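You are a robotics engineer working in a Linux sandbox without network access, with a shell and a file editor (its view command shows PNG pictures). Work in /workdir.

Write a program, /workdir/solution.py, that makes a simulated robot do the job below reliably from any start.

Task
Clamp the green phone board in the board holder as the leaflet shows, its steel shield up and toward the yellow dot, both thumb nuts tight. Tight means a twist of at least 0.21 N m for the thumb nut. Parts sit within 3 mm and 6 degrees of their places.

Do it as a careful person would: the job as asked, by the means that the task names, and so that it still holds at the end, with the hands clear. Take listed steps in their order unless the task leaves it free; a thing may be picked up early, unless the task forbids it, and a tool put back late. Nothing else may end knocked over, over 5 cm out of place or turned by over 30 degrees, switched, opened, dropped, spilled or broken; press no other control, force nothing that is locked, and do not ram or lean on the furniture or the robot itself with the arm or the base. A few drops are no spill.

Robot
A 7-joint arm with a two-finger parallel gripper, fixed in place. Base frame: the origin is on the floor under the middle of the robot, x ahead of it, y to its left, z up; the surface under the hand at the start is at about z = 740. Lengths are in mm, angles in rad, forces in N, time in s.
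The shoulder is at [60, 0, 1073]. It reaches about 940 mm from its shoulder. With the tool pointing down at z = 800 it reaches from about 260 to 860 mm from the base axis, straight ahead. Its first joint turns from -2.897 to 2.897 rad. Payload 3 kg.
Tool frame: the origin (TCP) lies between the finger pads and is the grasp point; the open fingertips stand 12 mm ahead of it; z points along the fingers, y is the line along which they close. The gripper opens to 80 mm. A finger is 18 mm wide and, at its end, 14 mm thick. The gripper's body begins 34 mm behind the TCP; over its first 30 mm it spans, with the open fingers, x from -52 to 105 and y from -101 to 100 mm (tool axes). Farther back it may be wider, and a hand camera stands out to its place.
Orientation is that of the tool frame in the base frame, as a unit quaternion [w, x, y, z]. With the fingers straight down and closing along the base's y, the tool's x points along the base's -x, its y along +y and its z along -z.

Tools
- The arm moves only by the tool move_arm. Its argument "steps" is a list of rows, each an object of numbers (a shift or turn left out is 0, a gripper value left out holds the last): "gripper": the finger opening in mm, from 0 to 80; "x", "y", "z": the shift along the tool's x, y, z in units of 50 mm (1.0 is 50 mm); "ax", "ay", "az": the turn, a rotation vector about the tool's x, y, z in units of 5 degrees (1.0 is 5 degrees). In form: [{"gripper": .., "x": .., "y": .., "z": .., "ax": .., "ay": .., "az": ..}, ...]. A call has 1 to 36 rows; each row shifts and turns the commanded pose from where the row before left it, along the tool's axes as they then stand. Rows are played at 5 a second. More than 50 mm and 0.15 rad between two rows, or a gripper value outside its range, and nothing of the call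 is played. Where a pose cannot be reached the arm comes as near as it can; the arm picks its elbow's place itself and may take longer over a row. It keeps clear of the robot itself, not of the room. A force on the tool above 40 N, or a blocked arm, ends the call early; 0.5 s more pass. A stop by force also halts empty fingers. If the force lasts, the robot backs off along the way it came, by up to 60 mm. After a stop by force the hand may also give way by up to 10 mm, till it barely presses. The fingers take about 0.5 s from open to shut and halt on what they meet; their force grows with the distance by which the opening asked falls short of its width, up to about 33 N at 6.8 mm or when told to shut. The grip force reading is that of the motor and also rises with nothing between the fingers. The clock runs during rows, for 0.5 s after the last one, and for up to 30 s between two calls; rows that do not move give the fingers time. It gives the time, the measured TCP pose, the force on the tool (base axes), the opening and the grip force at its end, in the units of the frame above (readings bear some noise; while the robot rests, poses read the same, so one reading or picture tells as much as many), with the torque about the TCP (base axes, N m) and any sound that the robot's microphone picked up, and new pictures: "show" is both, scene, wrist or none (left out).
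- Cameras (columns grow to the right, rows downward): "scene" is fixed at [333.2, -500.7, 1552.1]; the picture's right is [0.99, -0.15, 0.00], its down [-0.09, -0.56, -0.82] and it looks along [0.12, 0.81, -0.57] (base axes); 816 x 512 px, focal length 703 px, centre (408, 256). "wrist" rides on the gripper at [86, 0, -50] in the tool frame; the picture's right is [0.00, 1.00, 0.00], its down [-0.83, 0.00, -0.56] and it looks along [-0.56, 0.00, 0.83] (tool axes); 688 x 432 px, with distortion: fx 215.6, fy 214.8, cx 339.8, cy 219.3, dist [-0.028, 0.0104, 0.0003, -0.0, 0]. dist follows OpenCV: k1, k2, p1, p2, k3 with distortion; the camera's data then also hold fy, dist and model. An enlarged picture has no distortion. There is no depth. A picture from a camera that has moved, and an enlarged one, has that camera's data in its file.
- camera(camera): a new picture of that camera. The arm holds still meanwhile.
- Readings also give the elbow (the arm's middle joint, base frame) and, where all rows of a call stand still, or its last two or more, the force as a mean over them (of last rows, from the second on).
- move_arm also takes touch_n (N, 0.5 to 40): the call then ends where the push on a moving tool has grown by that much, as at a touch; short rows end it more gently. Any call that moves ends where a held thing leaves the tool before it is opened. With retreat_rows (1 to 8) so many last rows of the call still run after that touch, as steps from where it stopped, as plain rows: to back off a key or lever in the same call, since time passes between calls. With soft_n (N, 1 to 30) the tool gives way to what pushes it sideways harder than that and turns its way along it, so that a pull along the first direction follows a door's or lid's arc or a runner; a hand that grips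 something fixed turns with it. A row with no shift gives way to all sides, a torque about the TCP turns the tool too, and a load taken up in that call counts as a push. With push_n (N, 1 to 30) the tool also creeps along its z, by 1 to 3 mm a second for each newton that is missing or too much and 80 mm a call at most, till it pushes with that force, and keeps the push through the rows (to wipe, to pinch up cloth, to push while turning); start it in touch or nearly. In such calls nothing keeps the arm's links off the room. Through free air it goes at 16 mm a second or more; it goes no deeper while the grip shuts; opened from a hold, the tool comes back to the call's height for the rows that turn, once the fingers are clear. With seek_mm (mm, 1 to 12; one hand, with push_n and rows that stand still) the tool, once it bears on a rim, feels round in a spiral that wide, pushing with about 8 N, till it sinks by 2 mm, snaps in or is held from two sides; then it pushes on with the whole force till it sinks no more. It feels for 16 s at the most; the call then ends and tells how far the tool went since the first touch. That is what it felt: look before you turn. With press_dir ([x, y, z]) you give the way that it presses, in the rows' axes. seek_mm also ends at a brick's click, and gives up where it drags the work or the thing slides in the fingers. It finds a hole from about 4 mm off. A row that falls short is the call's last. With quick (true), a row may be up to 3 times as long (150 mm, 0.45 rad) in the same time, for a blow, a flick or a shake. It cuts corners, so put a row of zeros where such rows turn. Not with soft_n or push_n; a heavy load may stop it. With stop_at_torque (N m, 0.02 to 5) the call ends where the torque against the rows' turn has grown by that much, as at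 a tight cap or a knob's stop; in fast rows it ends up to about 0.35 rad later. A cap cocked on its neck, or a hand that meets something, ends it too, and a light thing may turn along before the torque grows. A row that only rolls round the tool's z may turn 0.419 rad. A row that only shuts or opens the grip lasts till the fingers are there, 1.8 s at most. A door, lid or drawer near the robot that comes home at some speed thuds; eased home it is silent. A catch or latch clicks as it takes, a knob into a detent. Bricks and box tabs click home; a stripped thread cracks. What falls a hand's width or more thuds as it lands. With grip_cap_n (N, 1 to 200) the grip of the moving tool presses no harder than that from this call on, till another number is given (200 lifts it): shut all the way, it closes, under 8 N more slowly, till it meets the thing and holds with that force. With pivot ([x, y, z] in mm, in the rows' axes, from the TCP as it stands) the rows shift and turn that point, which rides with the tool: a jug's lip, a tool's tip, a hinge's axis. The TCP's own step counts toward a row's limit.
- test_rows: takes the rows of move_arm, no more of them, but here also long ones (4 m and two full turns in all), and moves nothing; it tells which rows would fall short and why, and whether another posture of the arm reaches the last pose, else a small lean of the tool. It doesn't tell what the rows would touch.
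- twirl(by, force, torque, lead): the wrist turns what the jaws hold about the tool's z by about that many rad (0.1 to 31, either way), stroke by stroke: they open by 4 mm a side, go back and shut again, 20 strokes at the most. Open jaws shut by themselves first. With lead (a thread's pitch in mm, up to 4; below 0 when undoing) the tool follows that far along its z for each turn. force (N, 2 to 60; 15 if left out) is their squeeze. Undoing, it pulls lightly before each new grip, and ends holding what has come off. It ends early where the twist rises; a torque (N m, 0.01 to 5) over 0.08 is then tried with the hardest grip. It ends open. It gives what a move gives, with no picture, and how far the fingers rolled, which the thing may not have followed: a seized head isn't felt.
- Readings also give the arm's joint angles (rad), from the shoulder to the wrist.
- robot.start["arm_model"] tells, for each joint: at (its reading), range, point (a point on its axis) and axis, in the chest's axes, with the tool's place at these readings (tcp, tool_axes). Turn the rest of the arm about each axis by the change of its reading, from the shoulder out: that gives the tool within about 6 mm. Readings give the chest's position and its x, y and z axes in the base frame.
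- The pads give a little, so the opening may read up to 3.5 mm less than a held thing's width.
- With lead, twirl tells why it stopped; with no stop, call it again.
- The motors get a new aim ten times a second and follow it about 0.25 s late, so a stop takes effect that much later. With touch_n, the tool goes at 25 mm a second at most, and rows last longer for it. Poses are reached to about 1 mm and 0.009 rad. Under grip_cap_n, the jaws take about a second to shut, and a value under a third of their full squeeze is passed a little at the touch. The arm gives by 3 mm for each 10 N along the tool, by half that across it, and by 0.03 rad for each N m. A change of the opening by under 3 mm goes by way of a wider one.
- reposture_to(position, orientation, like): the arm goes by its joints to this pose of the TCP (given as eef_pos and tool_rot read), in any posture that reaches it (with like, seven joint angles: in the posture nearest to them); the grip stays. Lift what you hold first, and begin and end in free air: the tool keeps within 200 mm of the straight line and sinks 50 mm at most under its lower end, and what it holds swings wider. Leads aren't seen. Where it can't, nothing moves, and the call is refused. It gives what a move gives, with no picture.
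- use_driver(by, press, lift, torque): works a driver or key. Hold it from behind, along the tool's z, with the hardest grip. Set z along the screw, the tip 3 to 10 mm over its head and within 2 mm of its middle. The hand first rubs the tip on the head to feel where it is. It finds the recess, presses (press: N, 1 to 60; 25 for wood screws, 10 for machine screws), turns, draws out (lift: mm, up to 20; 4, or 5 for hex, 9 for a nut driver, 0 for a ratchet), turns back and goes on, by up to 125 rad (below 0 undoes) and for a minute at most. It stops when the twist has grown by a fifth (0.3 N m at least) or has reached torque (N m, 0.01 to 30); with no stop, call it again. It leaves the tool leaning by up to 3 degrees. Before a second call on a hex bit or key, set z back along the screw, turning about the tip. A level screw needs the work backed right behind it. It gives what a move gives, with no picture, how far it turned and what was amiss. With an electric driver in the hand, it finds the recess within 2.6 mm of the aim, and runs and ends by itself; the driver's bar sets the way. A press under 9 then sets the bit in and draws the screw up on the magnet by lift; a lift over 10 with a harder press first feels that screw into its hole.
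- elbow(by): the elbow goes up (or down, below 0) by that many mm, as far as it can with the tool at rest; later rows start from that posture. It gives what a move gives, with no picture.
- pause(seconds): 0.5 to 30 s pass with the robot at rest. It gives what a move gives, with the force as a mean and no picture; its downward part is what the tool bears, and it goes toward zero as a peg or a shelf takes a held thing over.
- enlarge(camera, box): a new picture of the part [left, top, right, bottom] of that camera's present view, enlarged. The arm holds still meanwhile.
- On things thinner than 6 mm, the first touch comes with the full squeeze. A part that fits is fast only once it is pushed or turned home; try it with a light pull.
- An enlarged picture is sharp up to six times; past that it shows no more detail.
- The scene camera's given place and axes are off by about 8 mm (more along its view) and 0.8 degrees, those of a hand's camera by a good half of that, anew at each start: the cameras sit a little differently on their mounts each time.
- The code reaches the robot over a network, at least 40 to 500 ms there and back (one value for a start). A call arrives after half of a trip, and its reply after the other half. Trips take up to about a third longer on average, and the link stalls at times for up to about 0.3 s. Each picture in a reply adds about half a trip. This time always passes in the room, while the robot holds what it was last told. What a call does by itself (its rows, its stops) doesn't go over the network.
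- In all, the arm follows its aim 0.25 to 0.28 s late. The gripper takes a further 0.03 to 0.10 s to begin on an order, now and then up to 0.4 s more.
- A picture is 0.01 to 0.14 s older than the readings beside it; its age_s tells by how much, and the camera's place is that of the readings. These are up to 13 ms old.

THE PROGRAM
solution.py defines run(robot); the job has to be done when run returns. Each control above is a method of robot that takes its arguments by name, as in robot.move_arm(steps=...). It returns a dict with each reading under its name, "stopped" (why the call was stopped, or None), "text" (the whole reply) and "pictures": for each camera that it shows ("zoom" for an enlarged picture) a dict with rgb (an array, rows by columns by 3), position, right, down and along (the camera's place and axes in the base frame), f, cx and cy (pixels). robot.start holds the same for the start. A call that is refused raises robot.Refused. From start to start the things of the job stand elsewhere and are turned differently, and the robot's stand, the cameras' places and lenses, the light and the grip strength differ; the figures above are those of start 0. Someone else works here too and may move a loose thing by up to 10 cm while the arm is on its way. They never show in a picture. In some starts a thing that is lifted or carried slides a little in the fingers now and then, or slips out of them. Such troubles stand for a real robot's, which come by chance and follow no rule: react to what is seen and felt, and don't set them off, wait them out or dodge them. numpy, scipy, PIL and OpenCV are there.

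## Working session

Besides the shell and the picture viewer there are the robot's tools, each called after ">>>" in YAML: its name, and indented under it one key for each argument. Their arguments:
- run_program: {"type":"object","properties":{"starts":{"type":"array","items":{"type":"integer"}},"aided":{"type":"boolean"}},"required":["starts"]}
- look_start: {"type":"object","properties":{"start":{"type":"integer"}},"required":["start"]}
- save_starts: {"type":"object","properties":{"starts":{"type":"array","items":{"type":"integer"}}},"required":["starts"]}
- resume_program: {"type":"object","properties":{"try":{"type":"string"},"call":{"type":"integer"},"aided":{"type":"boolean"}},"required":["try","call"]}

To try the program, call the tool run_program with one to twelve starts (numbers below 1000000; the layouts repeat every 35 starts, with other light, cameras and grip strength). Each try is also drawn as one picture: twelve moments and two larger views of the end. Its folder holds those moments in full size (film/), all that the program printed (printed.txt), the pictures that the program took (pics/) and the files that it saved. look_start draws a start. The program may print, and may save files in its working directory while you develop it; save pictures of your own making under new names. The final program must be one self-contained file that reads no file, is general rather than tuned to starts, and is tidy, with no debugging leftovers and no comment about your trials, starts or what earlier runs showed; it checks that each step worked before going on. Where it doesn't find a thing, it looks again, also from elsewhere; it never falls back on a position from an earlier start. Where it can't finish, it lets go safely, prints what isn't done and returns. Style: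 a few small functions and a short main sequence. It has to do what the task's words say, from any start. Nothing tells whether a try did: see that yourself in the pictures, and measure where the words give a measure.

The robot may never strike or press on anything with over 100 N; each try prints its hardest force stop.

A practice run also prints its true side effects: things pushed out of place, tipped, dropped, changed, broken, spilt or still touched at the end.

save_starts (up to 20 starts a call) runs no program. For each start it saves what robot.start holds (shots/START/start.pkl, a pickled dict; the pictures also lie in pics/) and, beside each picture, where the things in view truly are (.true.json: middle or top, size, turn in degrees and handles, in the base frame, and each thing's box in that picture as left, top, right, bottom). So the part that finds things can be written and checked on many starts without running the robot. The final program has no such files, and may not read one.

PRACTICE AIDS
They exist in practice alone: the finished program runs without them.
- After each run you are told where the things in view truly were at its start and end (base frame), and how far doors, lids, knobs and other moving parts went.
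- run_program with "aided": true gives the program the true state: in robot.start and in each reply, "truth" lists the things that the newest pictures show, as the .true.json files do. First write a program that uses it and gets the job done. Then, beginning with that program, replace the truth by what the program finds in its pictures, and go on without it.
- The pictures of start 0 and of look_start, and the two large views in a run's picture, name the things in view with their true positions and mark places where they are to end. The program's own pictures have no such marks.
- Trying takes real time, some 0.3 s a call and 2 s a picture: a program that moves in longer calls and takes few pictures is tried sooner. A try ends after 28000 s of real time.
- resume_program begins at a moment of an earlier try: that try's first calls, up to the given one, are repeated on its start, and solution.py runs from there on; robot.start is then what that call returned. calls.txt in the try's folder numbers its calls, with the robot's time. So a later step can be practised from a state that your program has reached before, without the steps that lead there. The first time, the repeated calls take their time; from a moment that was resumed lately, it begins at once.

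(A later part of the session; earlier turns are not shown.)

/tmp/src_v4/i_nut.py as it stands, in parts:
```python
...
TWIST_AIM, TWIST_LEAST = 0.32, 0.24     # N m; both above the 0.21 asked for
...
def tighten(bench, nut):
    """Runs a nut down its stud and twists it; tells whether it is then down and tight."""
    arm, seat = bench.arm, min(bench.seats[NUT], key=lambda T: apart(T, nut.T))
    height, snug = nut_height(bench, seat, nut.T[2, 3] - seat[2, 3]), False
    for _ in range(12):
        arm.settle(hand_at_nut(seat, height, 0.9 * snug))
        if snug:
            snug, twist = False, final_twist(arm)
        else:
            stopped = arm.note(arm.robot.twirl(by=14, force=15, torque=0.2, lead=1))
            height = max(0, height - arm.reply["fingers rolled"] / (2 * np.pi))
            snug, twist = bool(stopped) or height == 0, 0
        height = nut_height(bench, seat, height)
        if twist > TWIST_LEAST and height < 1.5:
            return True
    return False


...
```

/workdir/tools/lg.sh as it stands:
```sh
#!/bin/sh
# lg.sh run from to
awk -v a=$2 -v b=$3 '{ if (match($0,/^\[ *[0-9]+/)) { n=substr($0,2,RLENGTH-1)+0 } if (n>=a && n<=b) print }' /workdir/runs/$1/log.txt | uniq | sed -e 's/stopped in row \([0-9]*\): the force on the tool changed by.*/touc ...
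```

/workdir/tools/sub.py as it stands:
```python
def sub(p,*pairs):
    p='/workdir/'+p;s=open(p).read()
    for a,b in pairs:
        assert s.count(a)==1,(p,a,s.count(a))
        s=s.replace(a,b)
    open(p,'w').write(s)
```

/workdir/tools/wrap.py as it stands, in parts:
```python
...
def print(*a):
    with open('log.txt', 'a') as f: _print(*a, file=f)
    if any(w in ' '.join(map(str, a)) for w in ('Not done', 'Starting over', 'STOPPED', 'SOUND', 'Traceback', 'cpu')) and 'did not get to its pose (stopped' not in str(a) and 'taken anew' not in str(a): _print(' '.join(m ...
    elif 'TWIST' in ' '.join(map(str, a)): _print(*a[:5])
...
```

>>> run_program:
  starts: [55,56,57,58,59,90,91,92,93,94,107,108]

```text
start 55: the program ran to its end; ended at 823 s after 306 calls; force stops 0; side effects: none; picture: runs/026_start55/film.png
truly, at the start (base frame, mm): jaw block middle [237.0, 464.0, 749.0], turned 114.0 degrees; clamp bar middle [286.0, 322.0, 744.0], turned 128.0 degrees; jaw block middle [436.0, 677.0, 749.0], turned -54.0 degrees; clamp bar middle [496.0, 617.0, 744.0], turned 37.0 degrees; green phone board middle [492.0, 428.0, 755.0], turned 53.0 degrees; thumb nut middle [308.0, 522.0, 747.0], turned -27.0 degrees; thumb nut middle [552.0, 357.0, 747.0], turned -46.0 degrees
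truly, at the end (base frame, mm): jaw block middle [347.0, 473.0, 761.0], turned -135.0 degrees; clamp bar middle [446.0, 573.0, 770.0], turned 45.0 degrees; jaw block middle [446.0, 573.0, 761.0], turned 46.0 degrees; clamp bar middle [346.0, 474.0, 770.0], turned -135.0 degrees; green phone board middle [396.0, 522.0, 767.0], turned 45.0 degrees; thumb nut middle [447.0, 574.0, 780.0], turned 34.0 degrees; thumb nut middle [345.0, 472.0, 780.0], turned -94.0 degrees; board holder leaflet middle [221.0, 721.0, 873.0], turned 41.0 degrees
Starting over: the jaw block is not seen where it should be
[240  573.2] TWIST 0.363 ff 28.7
[300  812.4] TWIST 0.347 ff 28.5
[306  822.8] cpu 136

start 56: the program ran to its end; ended at 809 s after 303 calls; force stops 0; side effects: none; picture: runs/026_start56/film.png
truly, at the start (base frame, mm): jaw block middle [329.0, 591.0, 749.0], turned -174.0 degrees; clamp bar middle [410.0, 514.0, 744.0], turned -51.0 degrees; jaw block middle [637.0, 495.0, 749.0], turned -22.0 degrees; clamp bar middle [436.0, 341.0, 744.0], turned 48.0 degrees; green phone board middle [481.0, 410.0, 744.0], turned -49.0 degrees; thumb nut middle [208.0, 577.0, 747.0], turned -164.0 degrees; thumb nut middle [608.0, 313.0, 747.0], turned -29.0 degrees
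truly, at the end (base frame, mm): jaw block middle [538.0, 509.0, 761.0], turned -45.0 degrees; clamp bar middle [438.0, 607.0, 770.0], turned 134.0 degrees; jaw block middle [438.0, 608.0, 761.0], turned 135.0 degrees; clamp bar middle [538.0, 509.0, 770.0], turned -45.0 degrees; green phone board middle [488.0, 558.0, 767.0], turned -45.0 degrees; thumb nut middle [437.0, 609.0, 780.0], turned 173.0 degrees; thumb nut middle [539.0, 508.0, 780.0], turned -3.0 degrees; board holder leaflet middle [731.0, 660.0, 873.0], turned -40.0 degrees
[234  549.4] TWIST 0.327 ff 36.2
[297  797.0] TWIST 0.33 ff 36.4
[303  809.3] cpu 54

start 57: the program ran to its end; ended at 852 s after 334 calls; force stops 1, the hardest at 40 N; side effects: none; picture: runs/026_start57/film.png
truly, at the start (base frame, mm): jaw block middle [535.0, 689.0, 749.0], turned 19.0 degrees; clamp bar middle [483.0, 399.0, 744.0], turned 38.0 degrees; jaw block middle [675.0, 501.0, 749.0], turned -148.0 degrees; clamp bar middle [597.0, 625.0, 744.0], turned 105.0 degrees; green phone board middle [350.0, 509.0, 751.0], turned -22.0 degrees; thumb nut middle [383.0, 661.0, 747.0], turned 179.0 degrees; thumb nut middle [516.0, 341.0, 747.0], turned 132.0 degrees
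truly, at the end (base frame, mm): jaw block middle [573.0, 544.0, 761.0], turned -45.0 degrees; clamp bar middle [573.0, 544.0, 770.0], turned -45.0 degrees; jaw block middle [474.0, 644.0, 761.0], turned 135.0 degrees; clamp bar middle [474.0, 643.0, 770.0], turned 135.0 degrees; green phone board middle [523.0, 594.0, 767.0], turned -45.0 degrees; thumb nut middle [472.0, 645.0, 780.0], turned 142.0 degrees; thumb nut middle [574.0, 543.0, 780.0], turned 133.0 degrees; board holder leaflet middle [759.0, 709.0, 873.0], turned -46.0 degrees
Starting over: the clamp bar did not come along
[204  349.9]   STOPPED move_arm stopped in row 1: the force on the tool passed its limit at 40 N (the readings are from after the 
Starting over: the thumb nut has shifted in the fingers
[208  354.1]   STOPPED move_arm stopped in row 1: the held thing left the tool; the commanded pose is now the measured one
[269  598.9] TWIST 0.39 ff 29.0
[328  840.0] TWIST 0.403 ff 32.8
[334  852.3] cpu 62

start 58: the program ran to its end; ended at 810 s after 317 calls; force stops 0; side effects: none; picture: runs/026_start58/film.png
truly, at the start (base frame, mm): jaw block middle [122.0, 449.0, 749.0], turned -176.0 degrees; clamp bar middle [302.0, 393.0, 744.0], turned -26.0 degrees; jaw block middle [425.0, 649.0, 749.0], turned -96.0 degrees; clamp bar middle [542.0, 461.0, 744.0], turned -141.0 degrees; green phone board middle [458.0, 392.0, 753.0], turned 51.0 degrees; thumb nut middle [308.0, 304.0, 747.0], turned 11.0 degrees; thumb nut middle [414.0, 290.0, 747.0], turned -71.0 degrees
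truly, at the end (base frame, mm): jaw block middle [276.0, 473.0, 761.0], turned -135.0 degrees; clamp bar middle [375.0, 572.0, 770.0], turned 46.0 degrees; jaw block middle [374.0, 573.0, 761.0], turned 45.0 degrees; clamp bar middle [275.0, 474.0, 770.0], turned -135.0 degrees; green phone board middle [325.0, 523.0, 767.0], turned 45.0 degrees; thumb nut middle [274.0, 472.0, 780.0], turned -58.0 degrees; thumb nut middle [376.0, 574.0, 780.0], turned -122.0 degrees; board holder leaflet middle [182.0, 773.0, 873.0], turned 34.0 degrees
Starting over: the phone board is not seen where it should be
[254  561.6] TWIST 0.407 ff 33.3
[311  799.4] TWIST 0.363 ff 34.4
[317  810.2] cpu 91

start 59: the program ran to its end; ended at 843 s after 317 calls; force stops 0; side effects: none; picture: runs/026_start59/film.png
truly, at the start (base frame, mm): jaw block middle [225.0, 720.0, 749.0], turned 17.0 degrees; clamp bar middle [250.0, 575.0, 744.0], turned -64.0 degrees; jaw block middle [602.0, 500.0, 749.0], turned 62.0 degrees; clamp bar middle [511.0, 572.0, 744.0], turned 49.0 degrees; green phone board middle [359.0, 455.0, 749.0], turned -39.0 degrees; thumb nut middle [159.0, 672.0, 747.0], turned 54.0 degrees; thumb nut middle [178.0, 502.0, 747.0], turned 53.0 degrees
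truly, at the end (base frame, mm): jaw block middle [432.0, 545.0, 761.0], turned -45.0 degrees; clamp bar middle [332.0, 643.0, 770.0], turned 135.0 degrees; jaw block middle [333.0, 644.0, 761.0], turned 135.0 degrees; clamp bar middle [431.0, 544.0, 770.0], turned -45.0 degrees; green phone board middle [383.0, 594.0, 767.0], turned -45.0 degrees; thumb nut middle [433.0, 543.0, 780.0], turned 36.0 degrees; thumb nut middle [331.0, 645.0, 780.0], turned 34.0 degrees; board holder leaflet middle [589.0, 739.0, 873.0], turned -42.0 degrees
[251  586.9] TWIST 0.417 ff 37.9
[311  830.4] TWIST 0.387 ff 38.5
[317  842.9] cpu 109

start 90: the program ran to its end; ended at 929 s after 333 calls; force stops 0; side effects: none; picture: runs/026_start90/film.png
truly, at the start (base frame, mm): jaw block middle [237.0, 464.0, 749.0], turned 114.0 degrees; clamp bar middle [286.0, 322.0, 744.0], turned 128.0 degrees; jaw block middle [436.0, 677.0, 749.0], turned -54.0 degrees; clamp bar middle [496.0, 617.0, 744.0], turned 37.0 degrees; green phone board middle [492.0, 428.0, 755.0], turned 53.0 degrees; thumb nut middle [308.0, 522.0, 747.0], turned -27.0 degrees; thumb nut middle [552.0, 357.0, 747.0], turned -46.0 degrees
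truly, at the end (base frame, mm): jaw block middle [347.0, 474.0, 761.0], turned -135.0 degrees; clamp bar middle [347.0, 474.0, 770.0], turned -135.0 degrees; jaw block middle [446.0, 573.0, 761.0], turned 45.0 degrees; clamp bar middle [446.0, 573.0, 770.0], turned 44.0 degrees; green phone board middle [396.0, 524.0, 767.0], turned 45.0 degrees; thumb nut middle [345.0, 472.0, 780.0], turned -123.0 degrees; thumb nut middle [447.0, 574.0, 780.0], turned -101.0 degrees; board holder leaflet middle [221.0, 721.0, 873.0], turned 41.0 degrees
[234  592.9] TWIST 0.363 ff 25.0
Starting over: the thumb nut has shifted in the fingers
[259  655.6]   STOPPED move_arm stopped in row 1: the held thing left the tool; the commanded pose is now the measured one
[327  918.0] TWIST 0.33 ff 24.8
[333  928.6] cpu 147

start 91: the program ran to its end; ended at 757 s after 300 calls; force stops 0; side effects: none; picture: runs/026_start91/film.png
truly, at the start (base frame, mm): jaw block middle [329.0, 591.0, 749.0], turned -174.0 degrees; clamp bar middle [410.0, 514.0, 744.0], turned -51.0 degrees; jaw block middle [637.0, 495.0, 749.0], turned -22.0 degrees; clamp bar middle [436.0, 341.0, 744.0], turned 48.0 degrees; green phone board middle [481.0, 410.0, 744.0], turned -49.0 degrees; thumb nut middle [208.0, 577.0, 747.0], turned -164.0 degrees; thumb nut middle [608.0, 313.0, 747.0], turned -29.0 degrees
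truly, at the end (base frame, mm): jaw block middle [538.0, 509.0, 761.0], turned -45.0 degrees; clamp bar middle [537.0, 508.0, 770.0], turned -45.0 degrees; jaw block middle [438.0, 608.0, 761.0], turned 135.0 degrees; clamp bar middle [438.0, 608.0, 770.0], turned 134.0 degrees; green phone board middle [488.0, 558.0, 767.0], turned -45.0 degrees; thumb nut middle [539.0, 508.0, 780.0], turned -66.0 degrees; thumb nut middle [437.0, 609.0, 780.0], turned -5.0 degrees; board holder leaflet middle [731.0, 660.0, 873.0], turned -40.0 degrees
[233  513.3] TWIST 0.347 ff 30.2
[294  746.7] TWIST 0.443 ff 30.0
[300  757.1] cpu 58

start 92: the program ran to its end; ended at 918 s after 350 calls; force stops 0; side effects: none; picture: runs/026_start92/film.png
truly, at the start (base frame, mm): jaw block middle [535.0, 689.0, 749.0], turned 19.0 degrees; clamp bar middle [483.0, 399.0, 744.0], turned 38.0 degrees; jaw block middle [675.0, 501.0, 749.0], turned -148.0 degrees; clamp bar middle [597.0, 625.0, 744.0], turned 105.0 degrees; green phone board middle [350.0, 509.0, 751.0], turned -22.0 degrees; thumb nut middle [383.0, 661.0, 747.0], turned 179.0 degrees; thumb nut middle [516.0, 341.0, 747.0], turned 132.0 degrees
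truly, at the end (base frame, mm): jaw block middle [572.0, 544.0, 761.0], turned -45.0 degrees; clamp bar middle [573.0, 545.0, 770.0], turned -45.0 degrees; jaw block middle [474.0, 643.0, 761.0], turned 135.0 degrees; clamp bar middle [474.0, 644.0, 770.0], turned 135.0 degrees; green phone board middle [523.0, 594.0, 767.0], turned -45.0 degrees; thumb nut middle [472.0, 645.0, 780.0], turned 149.0 degrees; thumb nut middle [574.0, 543.0, 780.0], turned 148.0 degrees; board holder leaflet middle [759.0, 709.0, 873.0], turned -46.0 degrees
Starting over: the jaw block has shifted in the fingers
[ 72  127.8]   STOPPED move_arm stopped in row 1: the held thing left the tool; the commanded pose is now the measured one
Starting over: the phone board is not seen where it should be
[281  653.7] TWIST 0.363 ff 27.5
[344  904.8] TWIST 0.39 ff 26.9
[350  918.3] cpu 72

start 93: the program ran to its end; ended at 850 s after 349 calls; force stops 0; side effects: none; picture: runs/026_start93/film.png
truly, at the start (base frame, mm): jaw block middle [122.0, 449.0, 749.0], turned -176.0 degrees; clamp bar middle [302.0, 393.0, 744.0], turned -26.0 degrees; jaw block middle [425.0, 649.0, 749.0], turned -96.0 degrees; clamp bar middle [542.0, 461.0, 744.0], turned -141.0 degrees; green phone board middle [458.0, 392.0, 753.0], turned 51.0 degrees; thumb nut middle [308.0, 304.0, 747.0], turned 11.0 degrees; thumb nut middle [414.0, 290.0, 747.0], turned -71.0 degrees
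truly, at the end (base frame, mm): jaw block middle [276.0, 474.0, 761.0], turned -135.0 degrees; clamp bar middle [275.0, 474.0, 770.0], turned -134.0 degrees; jaw block middle [375.0, 573.0, 761.0], turned 45.0 degrees; clamp bar middle [375.0, 573.0, 770.0], turned 45.0 degrees; green phone board middle [326.0, 523.0, 767.0], turned 45.0 degrees; thumb nut middle [376.0, 574.0, 780.0], turned -57.0 degrees; thumb nut middle [274.0, 472.0, 780.0], turned -123.0 degrees; board holder leaflet middle [182.0, 773.0, 873.0], turned 34.0 degrees
Starting over: the clamp bar is not seen where it should be
[276  592.3] TWIST 0.437 ff 37.9
[343  840.6] TWIST 0.36 ff 37.9
[349  850.3] cpu 78

start 94: the program ran to its end; ended at 811 s after 316 calls; force stops 0; side effects: none; picture: runs/026_start94/film.png
truly, at the start (base frame, mm): jaw block middle [225.0, 720.0, 749.0], turned 17.0 degrees; clamp bar middle [250.0, 575.0, 744.0], turned -64.0 degrees; jaw block middle [602.0, 500.0, 749.0], turned 62.0 degrees; clamp bar middle [512.0, 572.0, 744.0], turned 49.0 degrees; green phone board middle [360.0, 455.0, 749.0], turned -39.0 degrees; thumb nut middle [159.0, 672.0, 747.0], turned 54.0 degrees; thumb nut middle [178.0, 502.0, 747.0], turned 53.0 degrees
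truly, at the end (base frame, mm): jaw block middle [432.0, 544.0, 761.0], turned -45.0 degrees; clamp bar middle [431.0, 544.0, 770.0], turned -45.0 degrees; jaw block middle [332.0, 644.0, 761.0], turned 135.0 degrees; clamp bar middle [332.0, 643.0, 770.0], turned 135.0 degrees; green phone board middle [382.0, 595.0, 767.0], turned -45.0 degrees; thumb nut middle [331.0, 645.0, 780.0], turned 38.0 degrees; thumb nut middle [433.0, 543.0, 780.0], turned 30.0 degrees; board holder leaflet middle [589.0, 739.0, 873.0], turned -42.0 degrees
Starting over: the clamp bar is not seen where it should be
[245  552.0] TWIST 0.32 ff 27.4
[310  799.8] TWIST 0.38 ff 27.4
[316  811.2] cpu 83

start 107: the program ran to its end; ended at 883 s after 300 calls; force stops 0; side effects: none; picture: runs/026_start107/film.png
truly, at the start (base frame, mm): jaw block middle [593.0, 645.0, 749.0], turned 57.0 degrees; clamp bar middle [555.0, 342.0, 744.0], turned 70.0 degrees; jaw block middle [734.0, 333.0, 749.0], turned -47.0 degrees; clamp bar middle [587.0, 261.0, 744.0], turned -47.0 degrees; green phone board middle [474.0, 407.0, 755.0], turned -48.0 degrees; thumb nut middle [548.0, 484.0, 747.0], turned 28.0 degrees; thumb nut middle [693.0, 391.0, 747.0], turned 174.0 degrees
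truly, at the end (base frame, mm): jaw block middle [644.0, 474.0, 761.0], turned -45.0 degrees; clamp bar middle [544.0, 573.0, 770.0], turned 135.0 degrees; jaw block middle [544.0, 573.0, 761.0], turned 135.0 degrees; clamp bar middle [643.0, 474.0, 770.0], turned -45.0 degrees; green phone board middle [594.0, 524.0, 767.0], turned -45.0 degrees; thumb nut middle [543.0, 574.0, 780.0], turned 52.0 degrees; thumb nut middle [645.0, 472.0, 780.0], turned -145.0 degrees; board holder leaflet middle [829.0, 672.0, 873.0], turned -41.0 degrees
[230  604.8] TWIST 0.38 ff 31.9
[294  869.9] TWIST 0.437 ff 32.1
[300  882.9] cpu 49

start 108: the program ran to its end; ended at 880 s after 347 calls; force stops 0; side effects: none; picture: runs/026_start108/film.png
truly, at the start (base frame, mm): jaw block middle [568.0, 522.0, 749.0], turned 3.0 degrees; clamp bar middle [597.0, 172.0, 744.0], turned 155.0 degrees; jaw block middle [787.0, 154.0, 749.0], turned -13.0 degrees; clamp bar middle [670.0, 255.0, 744.0], turned 100.0 degrees; green phone board middle [468.0, 297.0, 755.0], turned -38.0 degrees; thumb nut middle [695.0, 422.0, 747.0], turned -125.0 degrees; thumb nut middle [309.0, 422.0, 747.0], turned 105.0 degrees
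truly, at the end (base frame, mm): jaw block middle [545.0, 431.0, 761.0], turned 135.0 degrees; clamp bar middle [643.0, 332.0, 770.0], turned -45.0 degrees; jaw block middle [644.0, 332.0, 761.0], turned -45.0 degrees; clamp bar middle [544.0, 432.0, 770.0], turned 135.0 degrees; green phone board middle [594.0, 382.0, 767.0], turned -45.0 degrees; thumb nut middle [645.0, 331.0, 780.0], turned -90.0 degrees; thumb nut middle [543.0, 433.0, 780.0], turned 58.0 degrees; board holder leaflet middle [791.0, 552.0, 873.0], turned -39.0 degrees
Starting over: the jaw block is not seen where it should be
[199  319.4]   STOPPED move_arm stopped in row 11: the held thing left the tool; the commanded pose is now the measured one
[260  570.4] TWIST 0.333 ff 43.3
[341  869.0] TWIST 0.373 ff 43.6
[347  880.3] cpu 112
```

```bash
cd /workdir; echo 57; tools/lg.sh 026_start57 185 225 200; sed -n 200,209p runs/026_start57/calls.txt; echo 90; tools/lg.sh 026_start90 245 275 200; echo 92; tools/lg.sh 026_start92 58 85 200
```

```text
57
[188 322.9] inspect [70.58 -0.19 14.46 -0.18 -0.14 -0.03] moved [ 0.52 -0.17 0.37 -0.09 -0.3 0.11] q=0.89/0.84
[188 322.9] SEATED clamp bar True [70.58 -0.19 14.46 -0.18 -0.14 -0.03] q=0.89/0.84
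[194 330.6] survey thumb nut [('b nut', 174, -184, -12, 43), ('b nut', -147, -52, -12, 60)] stand [ 0.13 -150.05 -12 179.94]
[194 330.6] grasp thumb nut 0.4 (([ 0., -0., 14., -120., 0., -180.]), 39)
[194 330.6] grasp thumb nut 0.4 (([ -0., 0., 14., -60., 0., 180.]), 39)
[194 330.6] grasp thumb nut 0.4 (([ 0., -0., 14., -120., 0., -180.]), 39)
[196 339.0] inspect [ 173.52 -184.28 -12 41.71 0 -0 ] moved [-0.27 0.17 0 -1.58 0 -0 ] q=0.81/0.99
[196 339.0] grasp thumb nut 0.4 (([ 0., 0., 14., -120., 0., -180.]), 39)
[201 346.5] settle off [ 0.73 -0.4 -0.2 ] [ 0.1 0.05 -0 ]
[202 348.5] feel 4 off [-1.07 -0.6 0 ] F [-1.0, -1.0, 0.7] [0.02, -0.02, 0.03] None
[204 349.9] STOPPED move_arm stopped in row 1: the force on the tool passed its limit at 40 N (the readings are from after the stop); the commanded pose is now the measured one
[206 354.1] feel 14 off [-0.2 0.2 0.7] F [0.3, 0.0, -0.5] [0.02, 0.02, -0.04] None
Starting over: the thumb nut has shifted in the fingers
[207 354.1] LET GO q=0.36/0.31 [ 175.84 -193.75 6.16 41.07 4.11 -5.12] 0.0 23.6 [ 173.55 -183.96 27.65 -78.37 -0.1 179.94]
[208 354.1] STOPPED move_arm stopped in row 1: the held thing left the tool; the commanded pose is now the measured one
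Starting over: the arm did not get to its pose (stopped in row 1: the held thing left the tool; the commanded pose is now the measured one)
[208 355.9] LET GO q=0.36/0.31 [ 175.84 -193.75 6.16 41.07 4.11 -5.12] 0.0 23.5 [ 173.41 -182.69 29.65 -78.29 0.26 -179.99]
[214 362.0] survey thumb nut [('b nut', 173, -184, -14, 64, -5, 1), ('b nut', -148, -52, -12, 62)] stand [ 0.13 -150.05 -12 179.94]
[214 362.0] grasp thumb nut 6.6 (([ 0.18, 0.05, 16.13, 180 , 0 , 180 ]), 39)
[214 362.0] grasp thumb nut 0.4 (([ 0., -0., 14., -60., 0., 180.]), 39)
[216 373.2] inspect [-147.4 -51.76 -12 60.06 -0 -0 ] moved [ 0.63 -0.47 -0 -1.77 -0 -0 ] q=0.77/0.93
[216 373.2] grasp thumb nut 0.4 (([ 0., -0., 14., -60., 0., 180.]), 39)
[219 378.4] settle off [-0.18 0.28 -0.05] [ 0 0 -0.24]
[220 380.3] feel 4 off [ 0.72 0.78 -0.25] F [-0.4, -0.4, 0.3] [0.01, 0.02, -0.02] None
[223 385.1] feel 14 off [-0.8 -0.1 0.9] F [0.5, 0.1, -0.4] [0.0, 0.0, 0.01] None
[224 385.1] hold [ -0.01 0.06 12.9 -58.4 0.33 179.8 ] change [ 0.61 -0.16 0.65 -1.33 -0.34 -0.18] q=0.74/0.96 w 27.2
200 345.1 s move_arm
201 346.5 s move_arm
202 348.5 s move_arm
203 349.9 s move_arm
204 350.9 s move_arm
205 352.0 s move_arm
206 354.1 s move_arm
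207 354.4 s enlarge
208 355.9 s move_arm
209 357.2 s move_arm
90
[247 624.8] survey thumb nut [('b nut', -7, -227, -12, -19)] stand [ 0.03 -149.84 -12 0 ]
[247 624.8] grasp thumb nut 1.3 (([ -0., -0., 14., -120., 0., -180.]), 39)
[249 642.2] inspect [ -5.81 -227.49 -12 -17.85 -0 0 ] moved [ 1.66 -0 0.52 1.24 -1.67 1.66] q=0.80/0.99
[249 642.2] grasp thumb nut 0.5 (([ -0., 0., 14., -120., 0., -180.]), 39)
[254 650.1] settle off [-0.34 0.2 0.74] [0.08 0.08 0.37]
[255 652.1] feel 4 off [0.26 0.4 0.14] F [0.5, 0.3, -0.7] [0.0, -0.04, 0.04] None
[257 655.6] feel 14 off [-0.4 0.2 0.2] F [0.3, 0.3, -0.1] [0.02, -0.01, 0.0] None
Starting over: the thumb nut has shifted in the fingers
[258 655.6] LET GO q=0.30/0.25 [ -14.12 -234.32 5.04 -18.39 3.39 -10.48] 0.0 19.2 [ -5.81 -227.52 27.27 -138.17 0.11 179.78]
[259 655.6] STOPPED move_arm stopped in row 1: the held thing left the tool; the commanded pose is now the measured one
Starting over: the arm did not get to its pose (stopped in row 1: the held thing left the tool; the commanded pose is now the measured one)
[259 657.4] LET GO q=0.30/0.25 [ -14.12 -234.32 5.04 -18.39 3.39 -10.48] 0.0 18.7 [ -5.32 -227.87 29.37 -138.13 0.25 -179.93]
[264 664.7] survey thumb nut [('b nut', -8, -226, -11, -46)] stand [ 0.03 -149.84 -12 0 ]
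[264 664.7] grasp thumb nut 1.2 (([ 0., -0., 14., -120., 0., -180.]), 39)
[266 681.9] inspect [ -7.59 -226.72 -12 -46.35 -0 0 ] moved [ 1.49 -0.15 -0.72 0.07 -1.6 0.88] q=0.78/0.98
[266 681.9] grasp thumb nut 0.6 (([ -0., -0., 14., -120., 0., -180.]), 39)
[271 689.8] settle off [ 0.24 -0.83 -0.49] [-0.16 0.04 0.19]
[272 691.8] feel 4 off [-0.66 -0.23 0.41] F [-0.7, -0.3, 0.9] [0.03, -0.02, -0.01] None
[275 696.7] feel 14 off [-0.3 0.9 -0.1] F [0.2, -0.4, -0.5] [-0.02, -0.01, -0.02] None
92
[ 59 99.8] survey jaw block [('block', 172, 42, -12, -102), ('board', -62, -183, -4, 23, -9, 1), ('p bar', 109, -166, -12, 83), ('p bar', 29, 75, -12, 150), ('b nut', 173, -184, -12, 44), ('b nut', -1
[ 59 99.8] grasp jaw block 4.6 (([ 0 , -0 , 13.6, 90 , 0 , 180 ]), 62)
[ 61 112.3] inspect [ 172.09 40.72 -12 -102.39 0 0 ] moved [ 1.1 0.36 -0 0.04 0 0 ] q=0.91/0.99
[ 61 112.3] grasp jaw block 4.6 (([ 0 , -0 , 13.6, 90 , 0 , 180 ]), 62)
[ 66 120.7] settle off [-0.54 -0.02 0.5 ] [-0.16 -0.3 0.27]
[ 67 122.8] feel 4 off [0.46 1.18 0.8 ] F [0.5, 0.3, 0.5] [-0.04, 0.0, 0.01] None
[ 70 127.8] feel 14 off [0.7 0.2 0.7] F [0.5, -0.6, -0.6] [-0.01, 0.0, -0.01] None
Starting over: the jaw block has shifted in the fingers
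[ 71 127.8] ASIDE [90.25 0.21 0.15]
[ 72 127.8] STOPPED move_arm stopped in row 1: the held thing left the tool; the commanded pose is now the measured one
[ 72 130.6] LET GO q=0.43/0.34 [ 182.08 40.49 1.72 -100.21 -3.7 2.05] 0.1 21.1 [172.54 40.53 26.77 -12.64 0.15 179.79]
Starting over: the arm did not get to its pose (stopped in row 1: the held thing left the tool; the commanded pose is now the measured one)
[ 73 132.0] LET GO q=0.43/0.34 [ 182.08 40.49 1.72 -100.21 -3.7 2.05] 0.1 21.5 [172.97 40.53 64.47 -12.64 0.15 179.79]
[ 82 138.9] survey jaw block [('block', 172, 42, -12, -103), ('p bar', 109, -166, -12, 83), ('p bar', 30, 75, -12, 150), ('b nut', -147, -52, -12, 56), ('b nut', 174, -184, -12, 71)] stand [ -0.23 -14
[ 82 138.9] grasp jaw block 4.9 (([ 0 , -0 , 13.6, -180 , 0 , -180 ]), 70)
[ 84 152.2] inspect [ 172.84 41.22 -12 -103.17 0 -0 ] moved [ 0.57 0.52 -0 0.07 0 -0 ] q=0.72/0.99
[ 84 152.2] grasp jaw block 4.9 (([ -0 , 0 , 13.6, 180 , 0 , 180 ]), 70)
```

```bash
cd /workdir; cat tools/ends.py; ls runs/026_start57 runs/026_start57/pics | head -40; ls runs/026_start57/pics | tail -50 | tr '\n' ' '
```

```text
import sys,glob,os,cv2,numpy as np
ims=[]
for r in sys.argv[1:]:
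    im=cv2.imread(f'/workdir/runs/{r}/film.png');h,w=im.shape[:2]
    c=im[int(h*.6):,w//2:][130:270,200:440]
    c=cv2.resize(c,None,fx=2,fy=2,interpolation=cv2.INTER_CUBIC);cv2.putText(c,r,(4,18),0,.6,(255,255,255),2);ims.append(c)
while len(ims)%3: ims.append(ims[0]*0)
cv2.imwrite('/tmp/ends.png',np.vstack([np.hstack(ims[k:k+3]) for k in range(0,len(ims),3)]))
runs/026_start57:
calls.txt
film
film.png
fits.pkl
log.txt
pics
printed.txt
solution.py

runs/026_start57/pics:
000_scene.json
000_scene.png
000_wrist.json
000_wrist.png
001_scene.json
001_scene.png
004_wrist.json
004_wrist.png
005_zoom.json
005_zoom.png
007_zoom.json
007_zoom.png
010_zoom.json
010_zoom.png
012_zoom.json
012_zoom.png
015_zoom.json
015_zoom.png
017_zoom.json
017_zoom.png
020_wrist.json
020_wrist.png
022_zoom.json
022_zoom.png
027_wrist.json
027_wrist.png
028_zoom.json
028_zoom.png
029_zoom.json
240_zoom.json 240_zoom.png 245_wrist.json 245_wrist.png 246_zoom.json 246_zoom.png 247_zoom.json 247_zoom.png 250_zoom.json 250_zoom.png 258_zoom.json 258_zoom.png 261_zoom.json 261_zoom.png 269_zoom.json 269_zoom.png 272_zoom.json 272_zoom.png 279_zoom.json 279_zoom.png 285_zoom.json 285_zoom.png 294_zoom.json 294_zoom.png 310_zoom.json 310_zoom.png 315_wrist.json 315_wrist.png 316_zoom.json 316_zoom.png 318_zoom.json 318_zoom.png 328_zoom.json 328_zoom.png 330_zoom.json 330_zoom.png 337_zoom.json 337_zoom.png 340_zoom.json 340_zoom.png 347_zoom.json 347_zoom.png 353_zoom.json 353_zoom.png 360_zoom.json 360_zoom.png 374_zoom.json 374_zoom.png 376_zoom.json 376_zoom.png 
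```

```bash
cd /workdir; python tools/ends.py $(cd runs; ls -d 026_*)
```

```text
(no output)
```

View /tmp/ends.png

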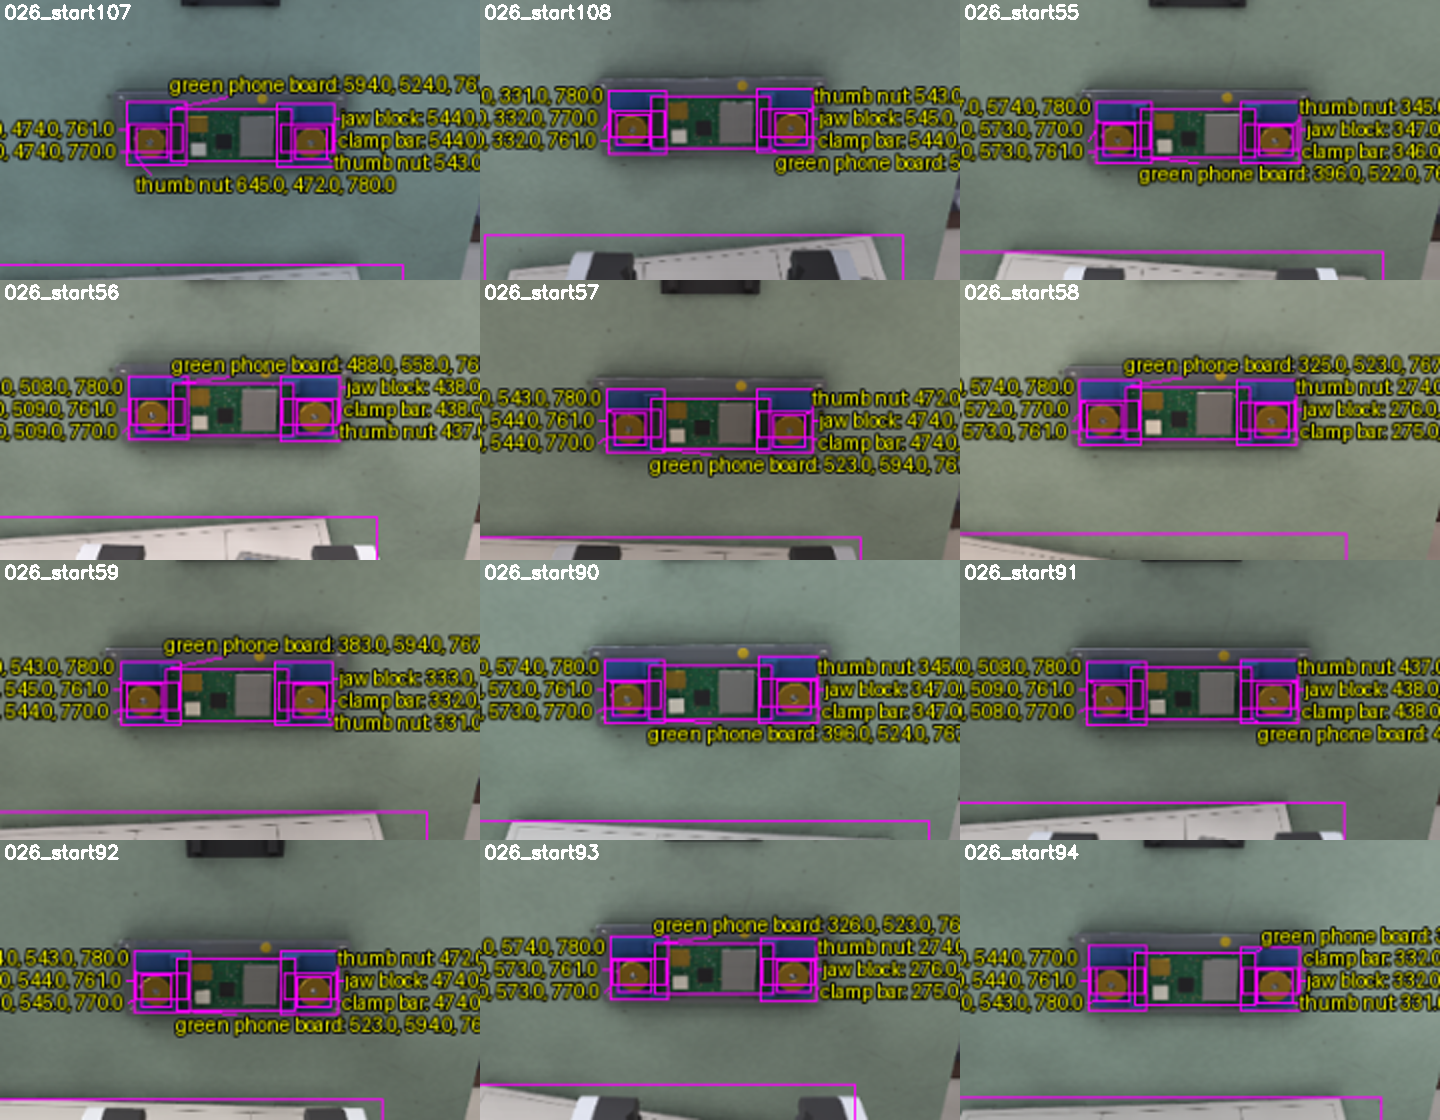

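```bash
cd /workdir; python - <<'E'
import pickle,glob,numpy as np,json
rows=[]
for p in sorted(glob.glob('shots/*/start.pkl')):
    s=pickle.load(open(p,'rb'))
    rows.append((p.split('/')[1],np.round(s['chest position'],0).tolist(),np.round(s['eef_pos'],0).tolist()))
print(len(rows)); 
for r in rows[:40]: print(r)
E
cat runs/026_start57/pics/000_wrist.json | head -c 700; echo; grep -h "truly" runs/026_start55/printed.txt | head -2
```

```text
20
('0', [-0.0, -0.0, 1073.0], [172.0, 459.0, 1104.0])
('1', [0.0, 0.0, 1073.0], [222.0, 432.0, 1094.0])
('10', [-0.0, 0.0, 1073.0], [323.0, 457.0, 1096.0])
('11', [-0.0, -0.0, 1073.0], [426.0, 319.0, 1085.0])
('12', [-0.0, 0.0, 1073.0], [95.0, 534.0, 1102.0])
('13', [-0.0, -0.0, 1073.0], [70.0, 402.0, 1016.0])
('14', [0.0, 0.0, 1073.0], [282.0, 395.0, 1002.0])
('15', [0.0, 0.0, 1073.0], [-120.0, 455.0, 1007.0])
('16', [0.0, -0.0, 1073.0], [524.0, 31.0, 1087.0])
('17', [-0.0, -0.0, 1073.0], [105.0, 464.0, 1103.0])
('18', [-0.0, -0.0, 1073.0], [424.0, 35.0, 1086.0])
('19', [-0.0, 0.0, 1073.0], [484.0, 209.0, 1003.0])
('2', [-0.0, 0.0, 1073.0], [293.0, 362.0, 1006.0])
('3', [0.0, 0.0, 1073.0], [174.0, 390.0, 1101.0])
('4', [0.0, 0.0, 1073.0], [539.0, -103.0, 1054.0])
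('5', [0.0, -0.0, 1073.0], [231.0, 415.0, 999.0])
('6', [0.0, -0.0, 1073.0], [376.0, 42.0, 1100.0])
('7', [0.0, -0.0, 1073.0], [310.0, 448.0, 1086.0])
('8', [0.0, -0.0, 1073.0], [482.0, 182.0, 1017.0])
('9', [0.0, 0.0, 1073.0], [343.0, 343.0, 1072.0])
{"position": [11.7, 501.0, 1120.8], "right": [0.0018, 1.0, -0.0005], "down": [0.8267, -0.0012, 0.5625], "along": [0.5625, -0.0014, -0.8267], "f": 215.6, "cx": 339.8, "cy": 219.3, "fy": 214.8, "dist": [-0.028, 0.0104, 0.0003, -0.0, 0], "model": "radial", "age_s": 0.041}
```

```bash
cd /workdir; python - <<'E'
exec(open('tools/sub.py').read())
sub('src/i_nut.py',
("""        if twist > TWIST_LEAST and height < 1.5:
            return True
""","""        if twist > TWIST_LEAST and height < 1.5:
            print(f"A thumb nut is tight at {twist:.2f} N m.")
            return True
"""))
E
tools/build.sh; cp solution.py /tmp/final_v2.py; cp -r src /tmp/src_v5; grep -n -i -E "pickle|open\(|truth|debug|trial|wrap" solution.py; python -m pyflakes solution.py 2>&1 | head; awk 'length>140' solution.py | wc -l
```

```text
1090 solution.py
python3.13: No module named pyflakes
0
```

>>> run_program:
  starts: [25,26,27,28,29,30,31,32,33,34]

```text
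start 25: the program ran to its end; ended at 820 s after 323 calls; force stops 0; side effects: none; picture: runs/027_start25/film.png
truly, at the start (base frame, mm): jaw block middle [471.0, 533.0, 749.0], turned -136.0 degrees; clamp bar middle [556.0, 403.0, 744.0], turned -122.0 degrees; jaw block middle [574.0, 269.0, 749.0], turned -171.0 degrees; clamp bar middle [643.0, 313.0, 744.0], turned -38.0 degrees; green phone board middle [453.0, 453.0, 755.0], turned -42.0 degrees; thumb nut middle [549.0, 663.0, 747.0], turned 90.0 degrees; thumb nut middle [513.0, 322.0, 747.0], turned 90.0 degrees
truly, at the end (base frame, mm): jaw block middle [608.0, 509.0, 761.0], turned -45.0 degrees; clamp bar middle [608.0, 509.0, 770.0], turned -44.0 degrees; jaw block middle [509.0, 609.0, 761.0], turned 135.0 degrees; clamp bar middle [509.0, 609.0, 770.0], turned 135.0 degrees; green phone board middle [558.0, 559.0, 767.0], turned -45.0 degrees; thumb nut middle [508.0, 610.0, 780.0], turned -10.0 degrees; thumb nut middle [610.0, 508.0, 780.0], turned -66.0 degrees; board holder leaflet middle [789.0, 706.0, 873.0], turned -54.0 degrees
A thumb nut is tight at 0.42 N m.
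A thumb nut is tight at 0.47 N m.

start 26: the program ran to its end; ended at 796 s after 317 calls; force stops 0; side effects: none; picture: runs/027_start26/film.png
truly, at the start (base frame, mm): jaw block middle [468.0, 732.0, 749.0], turned 45.0 degrees; clamp bar middle [264.0, 544.0, 744.0], turned -54.0 degrees; jaw block middle [610.0, 382.0, 749.0], turned 141.0 degrees; clamp bar middle [484.0, 288.0, 744.0], turned -1.0 degrees; green phone board middle [381.0, 538.0, 743.0], turned -49.0 degrees; thumb nut middle [536.0, 335.0, 747.0], turned 124.0 degrees; thumb nut middle [645.0, 286.0, 747.0], turned 19.0 degrees
truly, at the end (base frame, mm): jaw block middle [474.0, 573.0, 761.0], turned 135.0 degrees; clamp bar middle [573.0, 474.0, 770.0], turned -45.0 degrees; jaw block middle [573.0, 474.0, 761.0], turned -45.0 degrees; clamp bar middle [473.0, 573.0, 770.0], turned 135.0 degrees; green phone board middle [524.0, 524.0, 767.0], turned -45.0 degrees; thumb nut middle [472.0, 574.0, 780.0], turned 150.0 degrees; thumb nut middle [574.0, 472.0, 780.0], turned 59.0 degrees; board holder leaflet middle [735.0, 679.0, 873.0], turned -49.0 degrees
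Starting over: the phone board has to be taken anew
A thumb nut is tight at 0.31 N m.
A thumb nut is tight at 0.36 N m.

start 27: the program ran to its end; ended at 750 s after 311 calls; force stops 0; side effects: none; picture: runs/027_start27/film.png
truly, at the start (base frame, mm): jaw block middle [616.0, 549.0, 749.0], turned 32.0 degrees; clamp bar middle [444.0, 453.0, 744.0], turned -58.0 degrees; jaw block middle [728.0, 248.0, 749.0], turned 61.0 degrees; clamp bar middle [689.0, 327.0, 744.0], turned -97.0 degrees; green phone board middle [491.0, 344.0, 755.0], turned -35.0 degrees; thumb nut middle [570.0, 169.0, 747.0], turned -45.0 degrees; thumb nut middle [570.0, 245.0, 747.0], turned 163.0 degrees
truly, at the end (base frame, mm): jaw block middle [644.0, 402.0, 761.0], turned -45.0 degrees; clamp bar middle [644.0, 403.0, 770.0], turned -45.0 degrees; jaw block middle [544.0, 502.0, 761.0], turned 135.0 degrees; clamp bar middle [544.0, 502.0, 770.0], turned 135.0 degrees; green phone board middle [594.0, 451.0, 767.0], turned -45.0 degrees; thumb nut middle [645.0, 401.0, 780.0], turned -8.0 degrees; thumb nut middle [543.0, 503.0, 780.0], turned -155.0 degrees; board holder leaflet middle [817.0, 593.0, 873.0], turned -38.0 degrees
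A thumb nut is tight at 0.48 N m.
Starting over: the arm did not get to its pose (stopped in row 7: the held thing left the tool; the commanded pose is now the measured one)
A thumb nut is tight at 0.42 N m.

start 28: the program ran to its end; ended at 751 s after 287 calls; force stops 0; side effects: none; picture: runs/027_start28/film.png
truly, at the start (base frame, mm): jaw block middle [227.0, 768.0, 749.0], turned 70.0 degrees; clamp bar middle [459.0, 616.0, 744.0], turned 156.0 degrees; jaw block middle [563.0, 592.0, 749.0], turned 119.0 degrees; clamp bar middle [515.0, 679.0, 744.0], turned -163.0 degrees; green phone board middle [285.0, 553.0, 751.0], turned -9.0 degrees; thumb nut middle [124.0, 567.0, 747.0], turned -93.0 degrees; thumb nut middle [192.0, 692.0, 747.0], turned -47.0 degrees
truly, at the end (base frame, mm): jaw block middle [280.0, 690.0, 761.0], turned 180.0 degrees; clamp bar middle [420.0, 690.0, 770.0], turned 0.0 degrees; jaw block middle [420.0, 690.0, 761.0], turned 0.0 degrees; clamp bar middle [280.0, 690.0, 770.0], turned 180.0 degrees; green phone board middle [350.0, 690.0, 767.0], turned 0.0 degrees; thumb nut middle [422.0, 690.0, 780.0], turned -77.0 degrees; thumb nut middle [278.0, 690.0, 780.0], turned -16.0 degrees; board holder leaflet middle [363.0, 958.0, 873.0], turned -1.0 degrees
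A thumb nut is tight at 0.37 N m.
A thumb nut is tight at 0.39 N m.

start 29: the program ran to its end; ended at 877 s after 353 calls; force stops 0; side effects: none; picture: runs/027_start29/film.png
truly, at the start (base frame, mm): jaw block middle [333.0, 547.0, 749.0], turned 68.0 degrees; clamp bar middle [571.0, 566.0, 744.0], turned 99.0 degrees; jaw block middle [625.0, 303.0, 749.0], turned -175.0 degrees; clamp bar middle [343.0, 410.0, 744.0], turned -150.0 degrees; green phone board middle [423.0, 433.0, 752.0], turned -41.0 degrees; thumb nut middle [272.0, 492.0, 747.0], turned 170.0 degrees; thumb nut middle [772.0, 261.0, 747.0], turned 132.0 degrees
truly, at the end (base frame, mm): jaw block middle [608.0, 438.0, 761.0], turned -45.0 degrees; clamp bar middle [608.0, 438.0, 770.0], turned -45.0 degrees; jaw block middle [509.0, 537.0, 761.0], turned 135.0 degrees; clamp bar middle [509.0, 537.0, 770.0], turned 135.0 degrees; green phone board middle [559.0, 488.0, 767.0], turned -45.0 degrees; thumb nut middle [508.0, 539.0, 780.0], turned 152.0 degrees; thumb nut middle [610.0, 437.0, 780.0], turned 173.0 degrees; board holder leaflet middle [721.0, 684.0, 873.0], turned -46.0 degrees
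A thumb nut is tight at 0.32 N m.
A thumb nut is tight at 0.27 N m.

start 30: the program ran to its end; ended at 780 s after 325 calls; force stops 0; side effects: none; picture: runs/027_start30/film.png
truly, at the start (base frame, mm): jaw block middle [624.0, 274.0, 749.0], turned 125.0 degrees; clamp bar middle [469.0, 523.0, 744.0], turned -98.0 degrees; jaw block middle [632.0, 130.0, 749.0], turned 80.0 degrees; clamp bar middle [735.0, 414.0, 744.0], turned -105.0 degrees; green phone board middle [500.0, 350.0, 755.0], turned -37.0 degrees; thumb nut middle [511.0, 442.0, 747.0], turned -126.0 degrees; thumb nut middle [782.0, 322.0, 747.0], turned 89.0 degrees
truly, at the end (base frame, mm): jaw block middle [643.0, 403.0, 761.0], turned -45.0 degrees; clamp bar middle [545.0, 502.0, 770.0], turned 136.0 degrees; jaw block middle [545.0, 502.0, 761.0], turned 135.0 degrees; clamp bar middle [644.0, 403.0, 770.0], turned -45.0 degrees; green phone board middle [594.0, 452.0, 767.0], turned -45.0 degrees; thumb nut middle [645.0, 402.0, 780.0], turned -94.0 degrees; thumb nut middle [543.0, 503.0, 780.0], turned 147.0 degrees; board holder leaflet middle [811.0, 583.0, 873.0], turned -49.0 degrees
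Starting over: the arm did not get to its pose (stopped in row 7: the held thing left the tool; the commanded pose is now the measured one)
A thumb nut is tight at 0.39 N m.
Starting over: the arm did not get to its pose (stopped in row 7: the held thing left the tool; the commanded pose is now the measured one)
A thumb nut is tight at 0.37 N m.

start 31: the program ran to its end; ended at 4 s after 3 calls; force stops 0; side effects: none; picture: runs/027_start31/film.png
truly, at the start (base frame, mm): jaw block middle [97.0, 669.0, 749.0], turned -39.0 degrees; clamp bar middle [93.0, 554.0, 744.0], turned -174.0 degrees; jaw block middle [413.0, 537.0, 749.0], turned -5.0 degrees; clamp bar middle [122.0, 372.0, 744.0], turned -25.0 degrees; green phone board middle [134.0, 479.0, 743.0], turned -20.0 degrees; thumb nut middle [491.0, 454.0, 747.0], turned -172.0 degrees; thumb nut middle [402.0, 424.0, 747.0], turned -42.0 degrees
truly, at the end (base frame, mm): jaw block middle [97.0, 669.0, 749.0], turned -39.0 degrees; clamp bar middle [93.0, 554.0, 744.0], turned -174.0 degrees; jaw block middle [413.0, 537.0, 749.0], turned -5.0 degrees; clamp bar middle [122.0, 372.0, 744.0], turned -25.0 degrees; green phone board middle [134.0, 479.0, 743.0], turned -20.0 degrees; thumb nut middle [491.0, 454.0, 747.0], turned -172.0 degrees; thumb nut middle [402.0, 424.0, 747.0], turned -42.0 degrees
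Not done: the arm did not get to its pose (stopped in row 1: the arm was blocked (arm near the robot's body); the commanded pose is now the measured one)
Not done: still loose are jaw block, jaw block, phone board, clamp bar, clamp bar, thumb nut, thumb nut

start 32: the program ran to its end; ended at 860 s after 296 calls; force stops 0; side effects: none; picture: runs/027_start32/film.png
truly, at the start (base frame, mm): jaw block middle [357.0, 599.0, 749.0], turned -29.0 degrees; clamp bar middle [364.0, 477.0, 744.0], turned 59.0 degrees; jaw block middle [615.0, 391.0, 749.0], turned 92.0 degrees; clamp bar middle [590.0, 250.0, 744.0], turned 40.0 degrees; green phone board middle [462.0, 423.0, 754.0], turned -47.0 degrees; thumb nut middle [376.0, 417.0, 747.0], turned -62.0 degrees; thumb nut middle [486.0, 536.0, 747.0], turned 54.0 degrees
truly, at the end (base frame, mm): jaw block middle [609.0, 509.0, 761.0], turned -45.0 degrees; clamp bar middle [608.0, 508.0, 770.0], turned -45.0 degrees; jaw block middle [509.0, 608.0, 761.0], turned 135.0 degrees; clamp bar middle [509.0, 608.0, 770.0], turned 134.0 degrees; green phone board middle [559.0, 558.0, 767.0], turned -44.0 degrees; thumb nut middle [508.0, 609.0, 780.0], turned -31.0 degrees; thumb nut middle [610.0, 508.0, 780.0], turned 89.0 degrees; board holder leaflet middle [690.0, 714.0, 873.0], turned -58.0 degrees
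A thumb nut is tight at 0.35 N m.
A thumb nut is tight at 0.35 N m.

start 33: the program ran to its end; ended at 332 s after 195 calls; force stops 0; side effects: none; picture: runs/027_start33/film.png
truly, at the start (base frame, mm): jaw block middle [493.0, 607.0, 749.0], turned 143.0 degrees; clamp bar middle [364.0, 484.0, 744.0], turned 143.0 degrees; jaw block middle [664.0, 618.0, 749.0], turned 163.0 degrees; clamp bar middle [684.0, 338.0, 744.0], turned 9.0 degrees; green phone board middle [494.0, 458.0, 750.0], turned -71.0 degrees; thumb nut middle [565.0, 700.0, 747.0], turned 118.0 degrees; thumb nut middle [405.0, 584.0, 747.0], turned -141.0 degrees
truly, at the end (base frame, mm): jaw block middle [679.0, 438.0, 761.0], turned -45.0 degrees; clamp bar middle [364.0, 484.0, 744.0], turned 143.0 degrees; jaw block middle [664.0, 618.0, 749.0], turned 163.0 degrees; clamp bar middle [684.0, 338.0, 744.0], turned 9.0 degrees; green phone board middle [494.0, 458.0, 750.0], turned -71.0 degrees; thumb nut middle [565.0, 700.0, 747.0], turned 118.0 degrees; thumb nut middle [405.0, 584.0, 747.0], turned -141.0 degrees; board holder leaflet middle [839.0, 686.0, 873.0], turned -39.0 degrees
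Starting over: the hand cannot get at the jaw block
Starting over: the hand cannot get at the jaw block
Starting over: the hand cannot get at the jaw block
Starting over: the hand cannot get at the jaw block
Starting over: the hand cannot get at the jaw block
Starting over: the hand cannot get at the jaw block
Starting over: the hand cannot get at the jaw block
Starting over: the hand cannot get at the jaw block
Starting over: the hand cannot get at the jaw block
Starting over: the hand cannot get at the jaw block
Starting over: the hand cannot get at the jaw block
Starting over: the hand cannot get at the jaw block
Not done: a jaw block is not in its place
Not done: still loose are jaw block, phone board, clamp bar, clamp bar, thumb nut, thumb nut

start 34: the program ran to its end; ended at 790 s after 299 calls; force stops 0; side effects: none; picture: runs/027_start34/film.png
truly, at the start (base frame, mm): jaw block middle [391.0, 553.0, 749.0], turned 47.0 degrees; clamp bar middle [431.0, 431.0, 744.0], turned 157.0 degrees; jaw block middle [705.0, 341.0, 749.0], turned 100.0 degrees; clamp bar middle [590.0, 206.0, 744.0], turned -103.0 degrees; green phone board middle [429.0, 273.0, 751.0], turned -40.0 degrees; thumb nut middle [653.0, 426.0, 747.0], turned -29.0 degrees; thumb nut middle [367.0, 374.0, 747.0], turned 92.0 degrees
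truly, at the end (base frame, mm): jaw block middle [608.0, 368.0, 761.0], turned -45.0 degrees; clamp bar middle [510.0, 467.0, 770.0], turned 135.0 degrees; jaw block middle [510.0, 467.0, 761.0], turned 135.0 degrees; clamp bar middle [609.0, 368.0, 770.0], turned -45.0 degrees; green phone board middle [559.0, 418.0, 767.0], turned -45.0 degrees; thumb nut middle [610.0, 366.0, 780.0], turned 51.0 degrees; thumb nut middle [508.0, 468.0, 780.0], turned 115.0 degrees; board holder leaflet middle [733.0, 594.0, 873.0], turned -50.0 degrees
Starting over: the phone board has to be taken anew
A thumb nut is tight at 0.38 N m.
A thumb nut is tight at 0.50 N m.
```

```bash
cd /workdir; cat runs/027_start31/calls.txt; cat runs/027_start31/printed.txt; ls runs/027_start31/pics
```

```text
1 0.2 s camera
2 2.1 s move_arm
3 3.5 s move_arm
Not done: the arm did not get to its pose (stopped in row 1: the arm was blocked (arm near the robot's body); the commanded pose is now the measured one)
Not done: still loose are jaw block, jaw block, phone board, clamp bar, clamp bar, thumb nut, thumb nut
000_scene.json
000_scene.png
000_wrist.json
000_wrist.png
001_scene.json
001_scene.png
```

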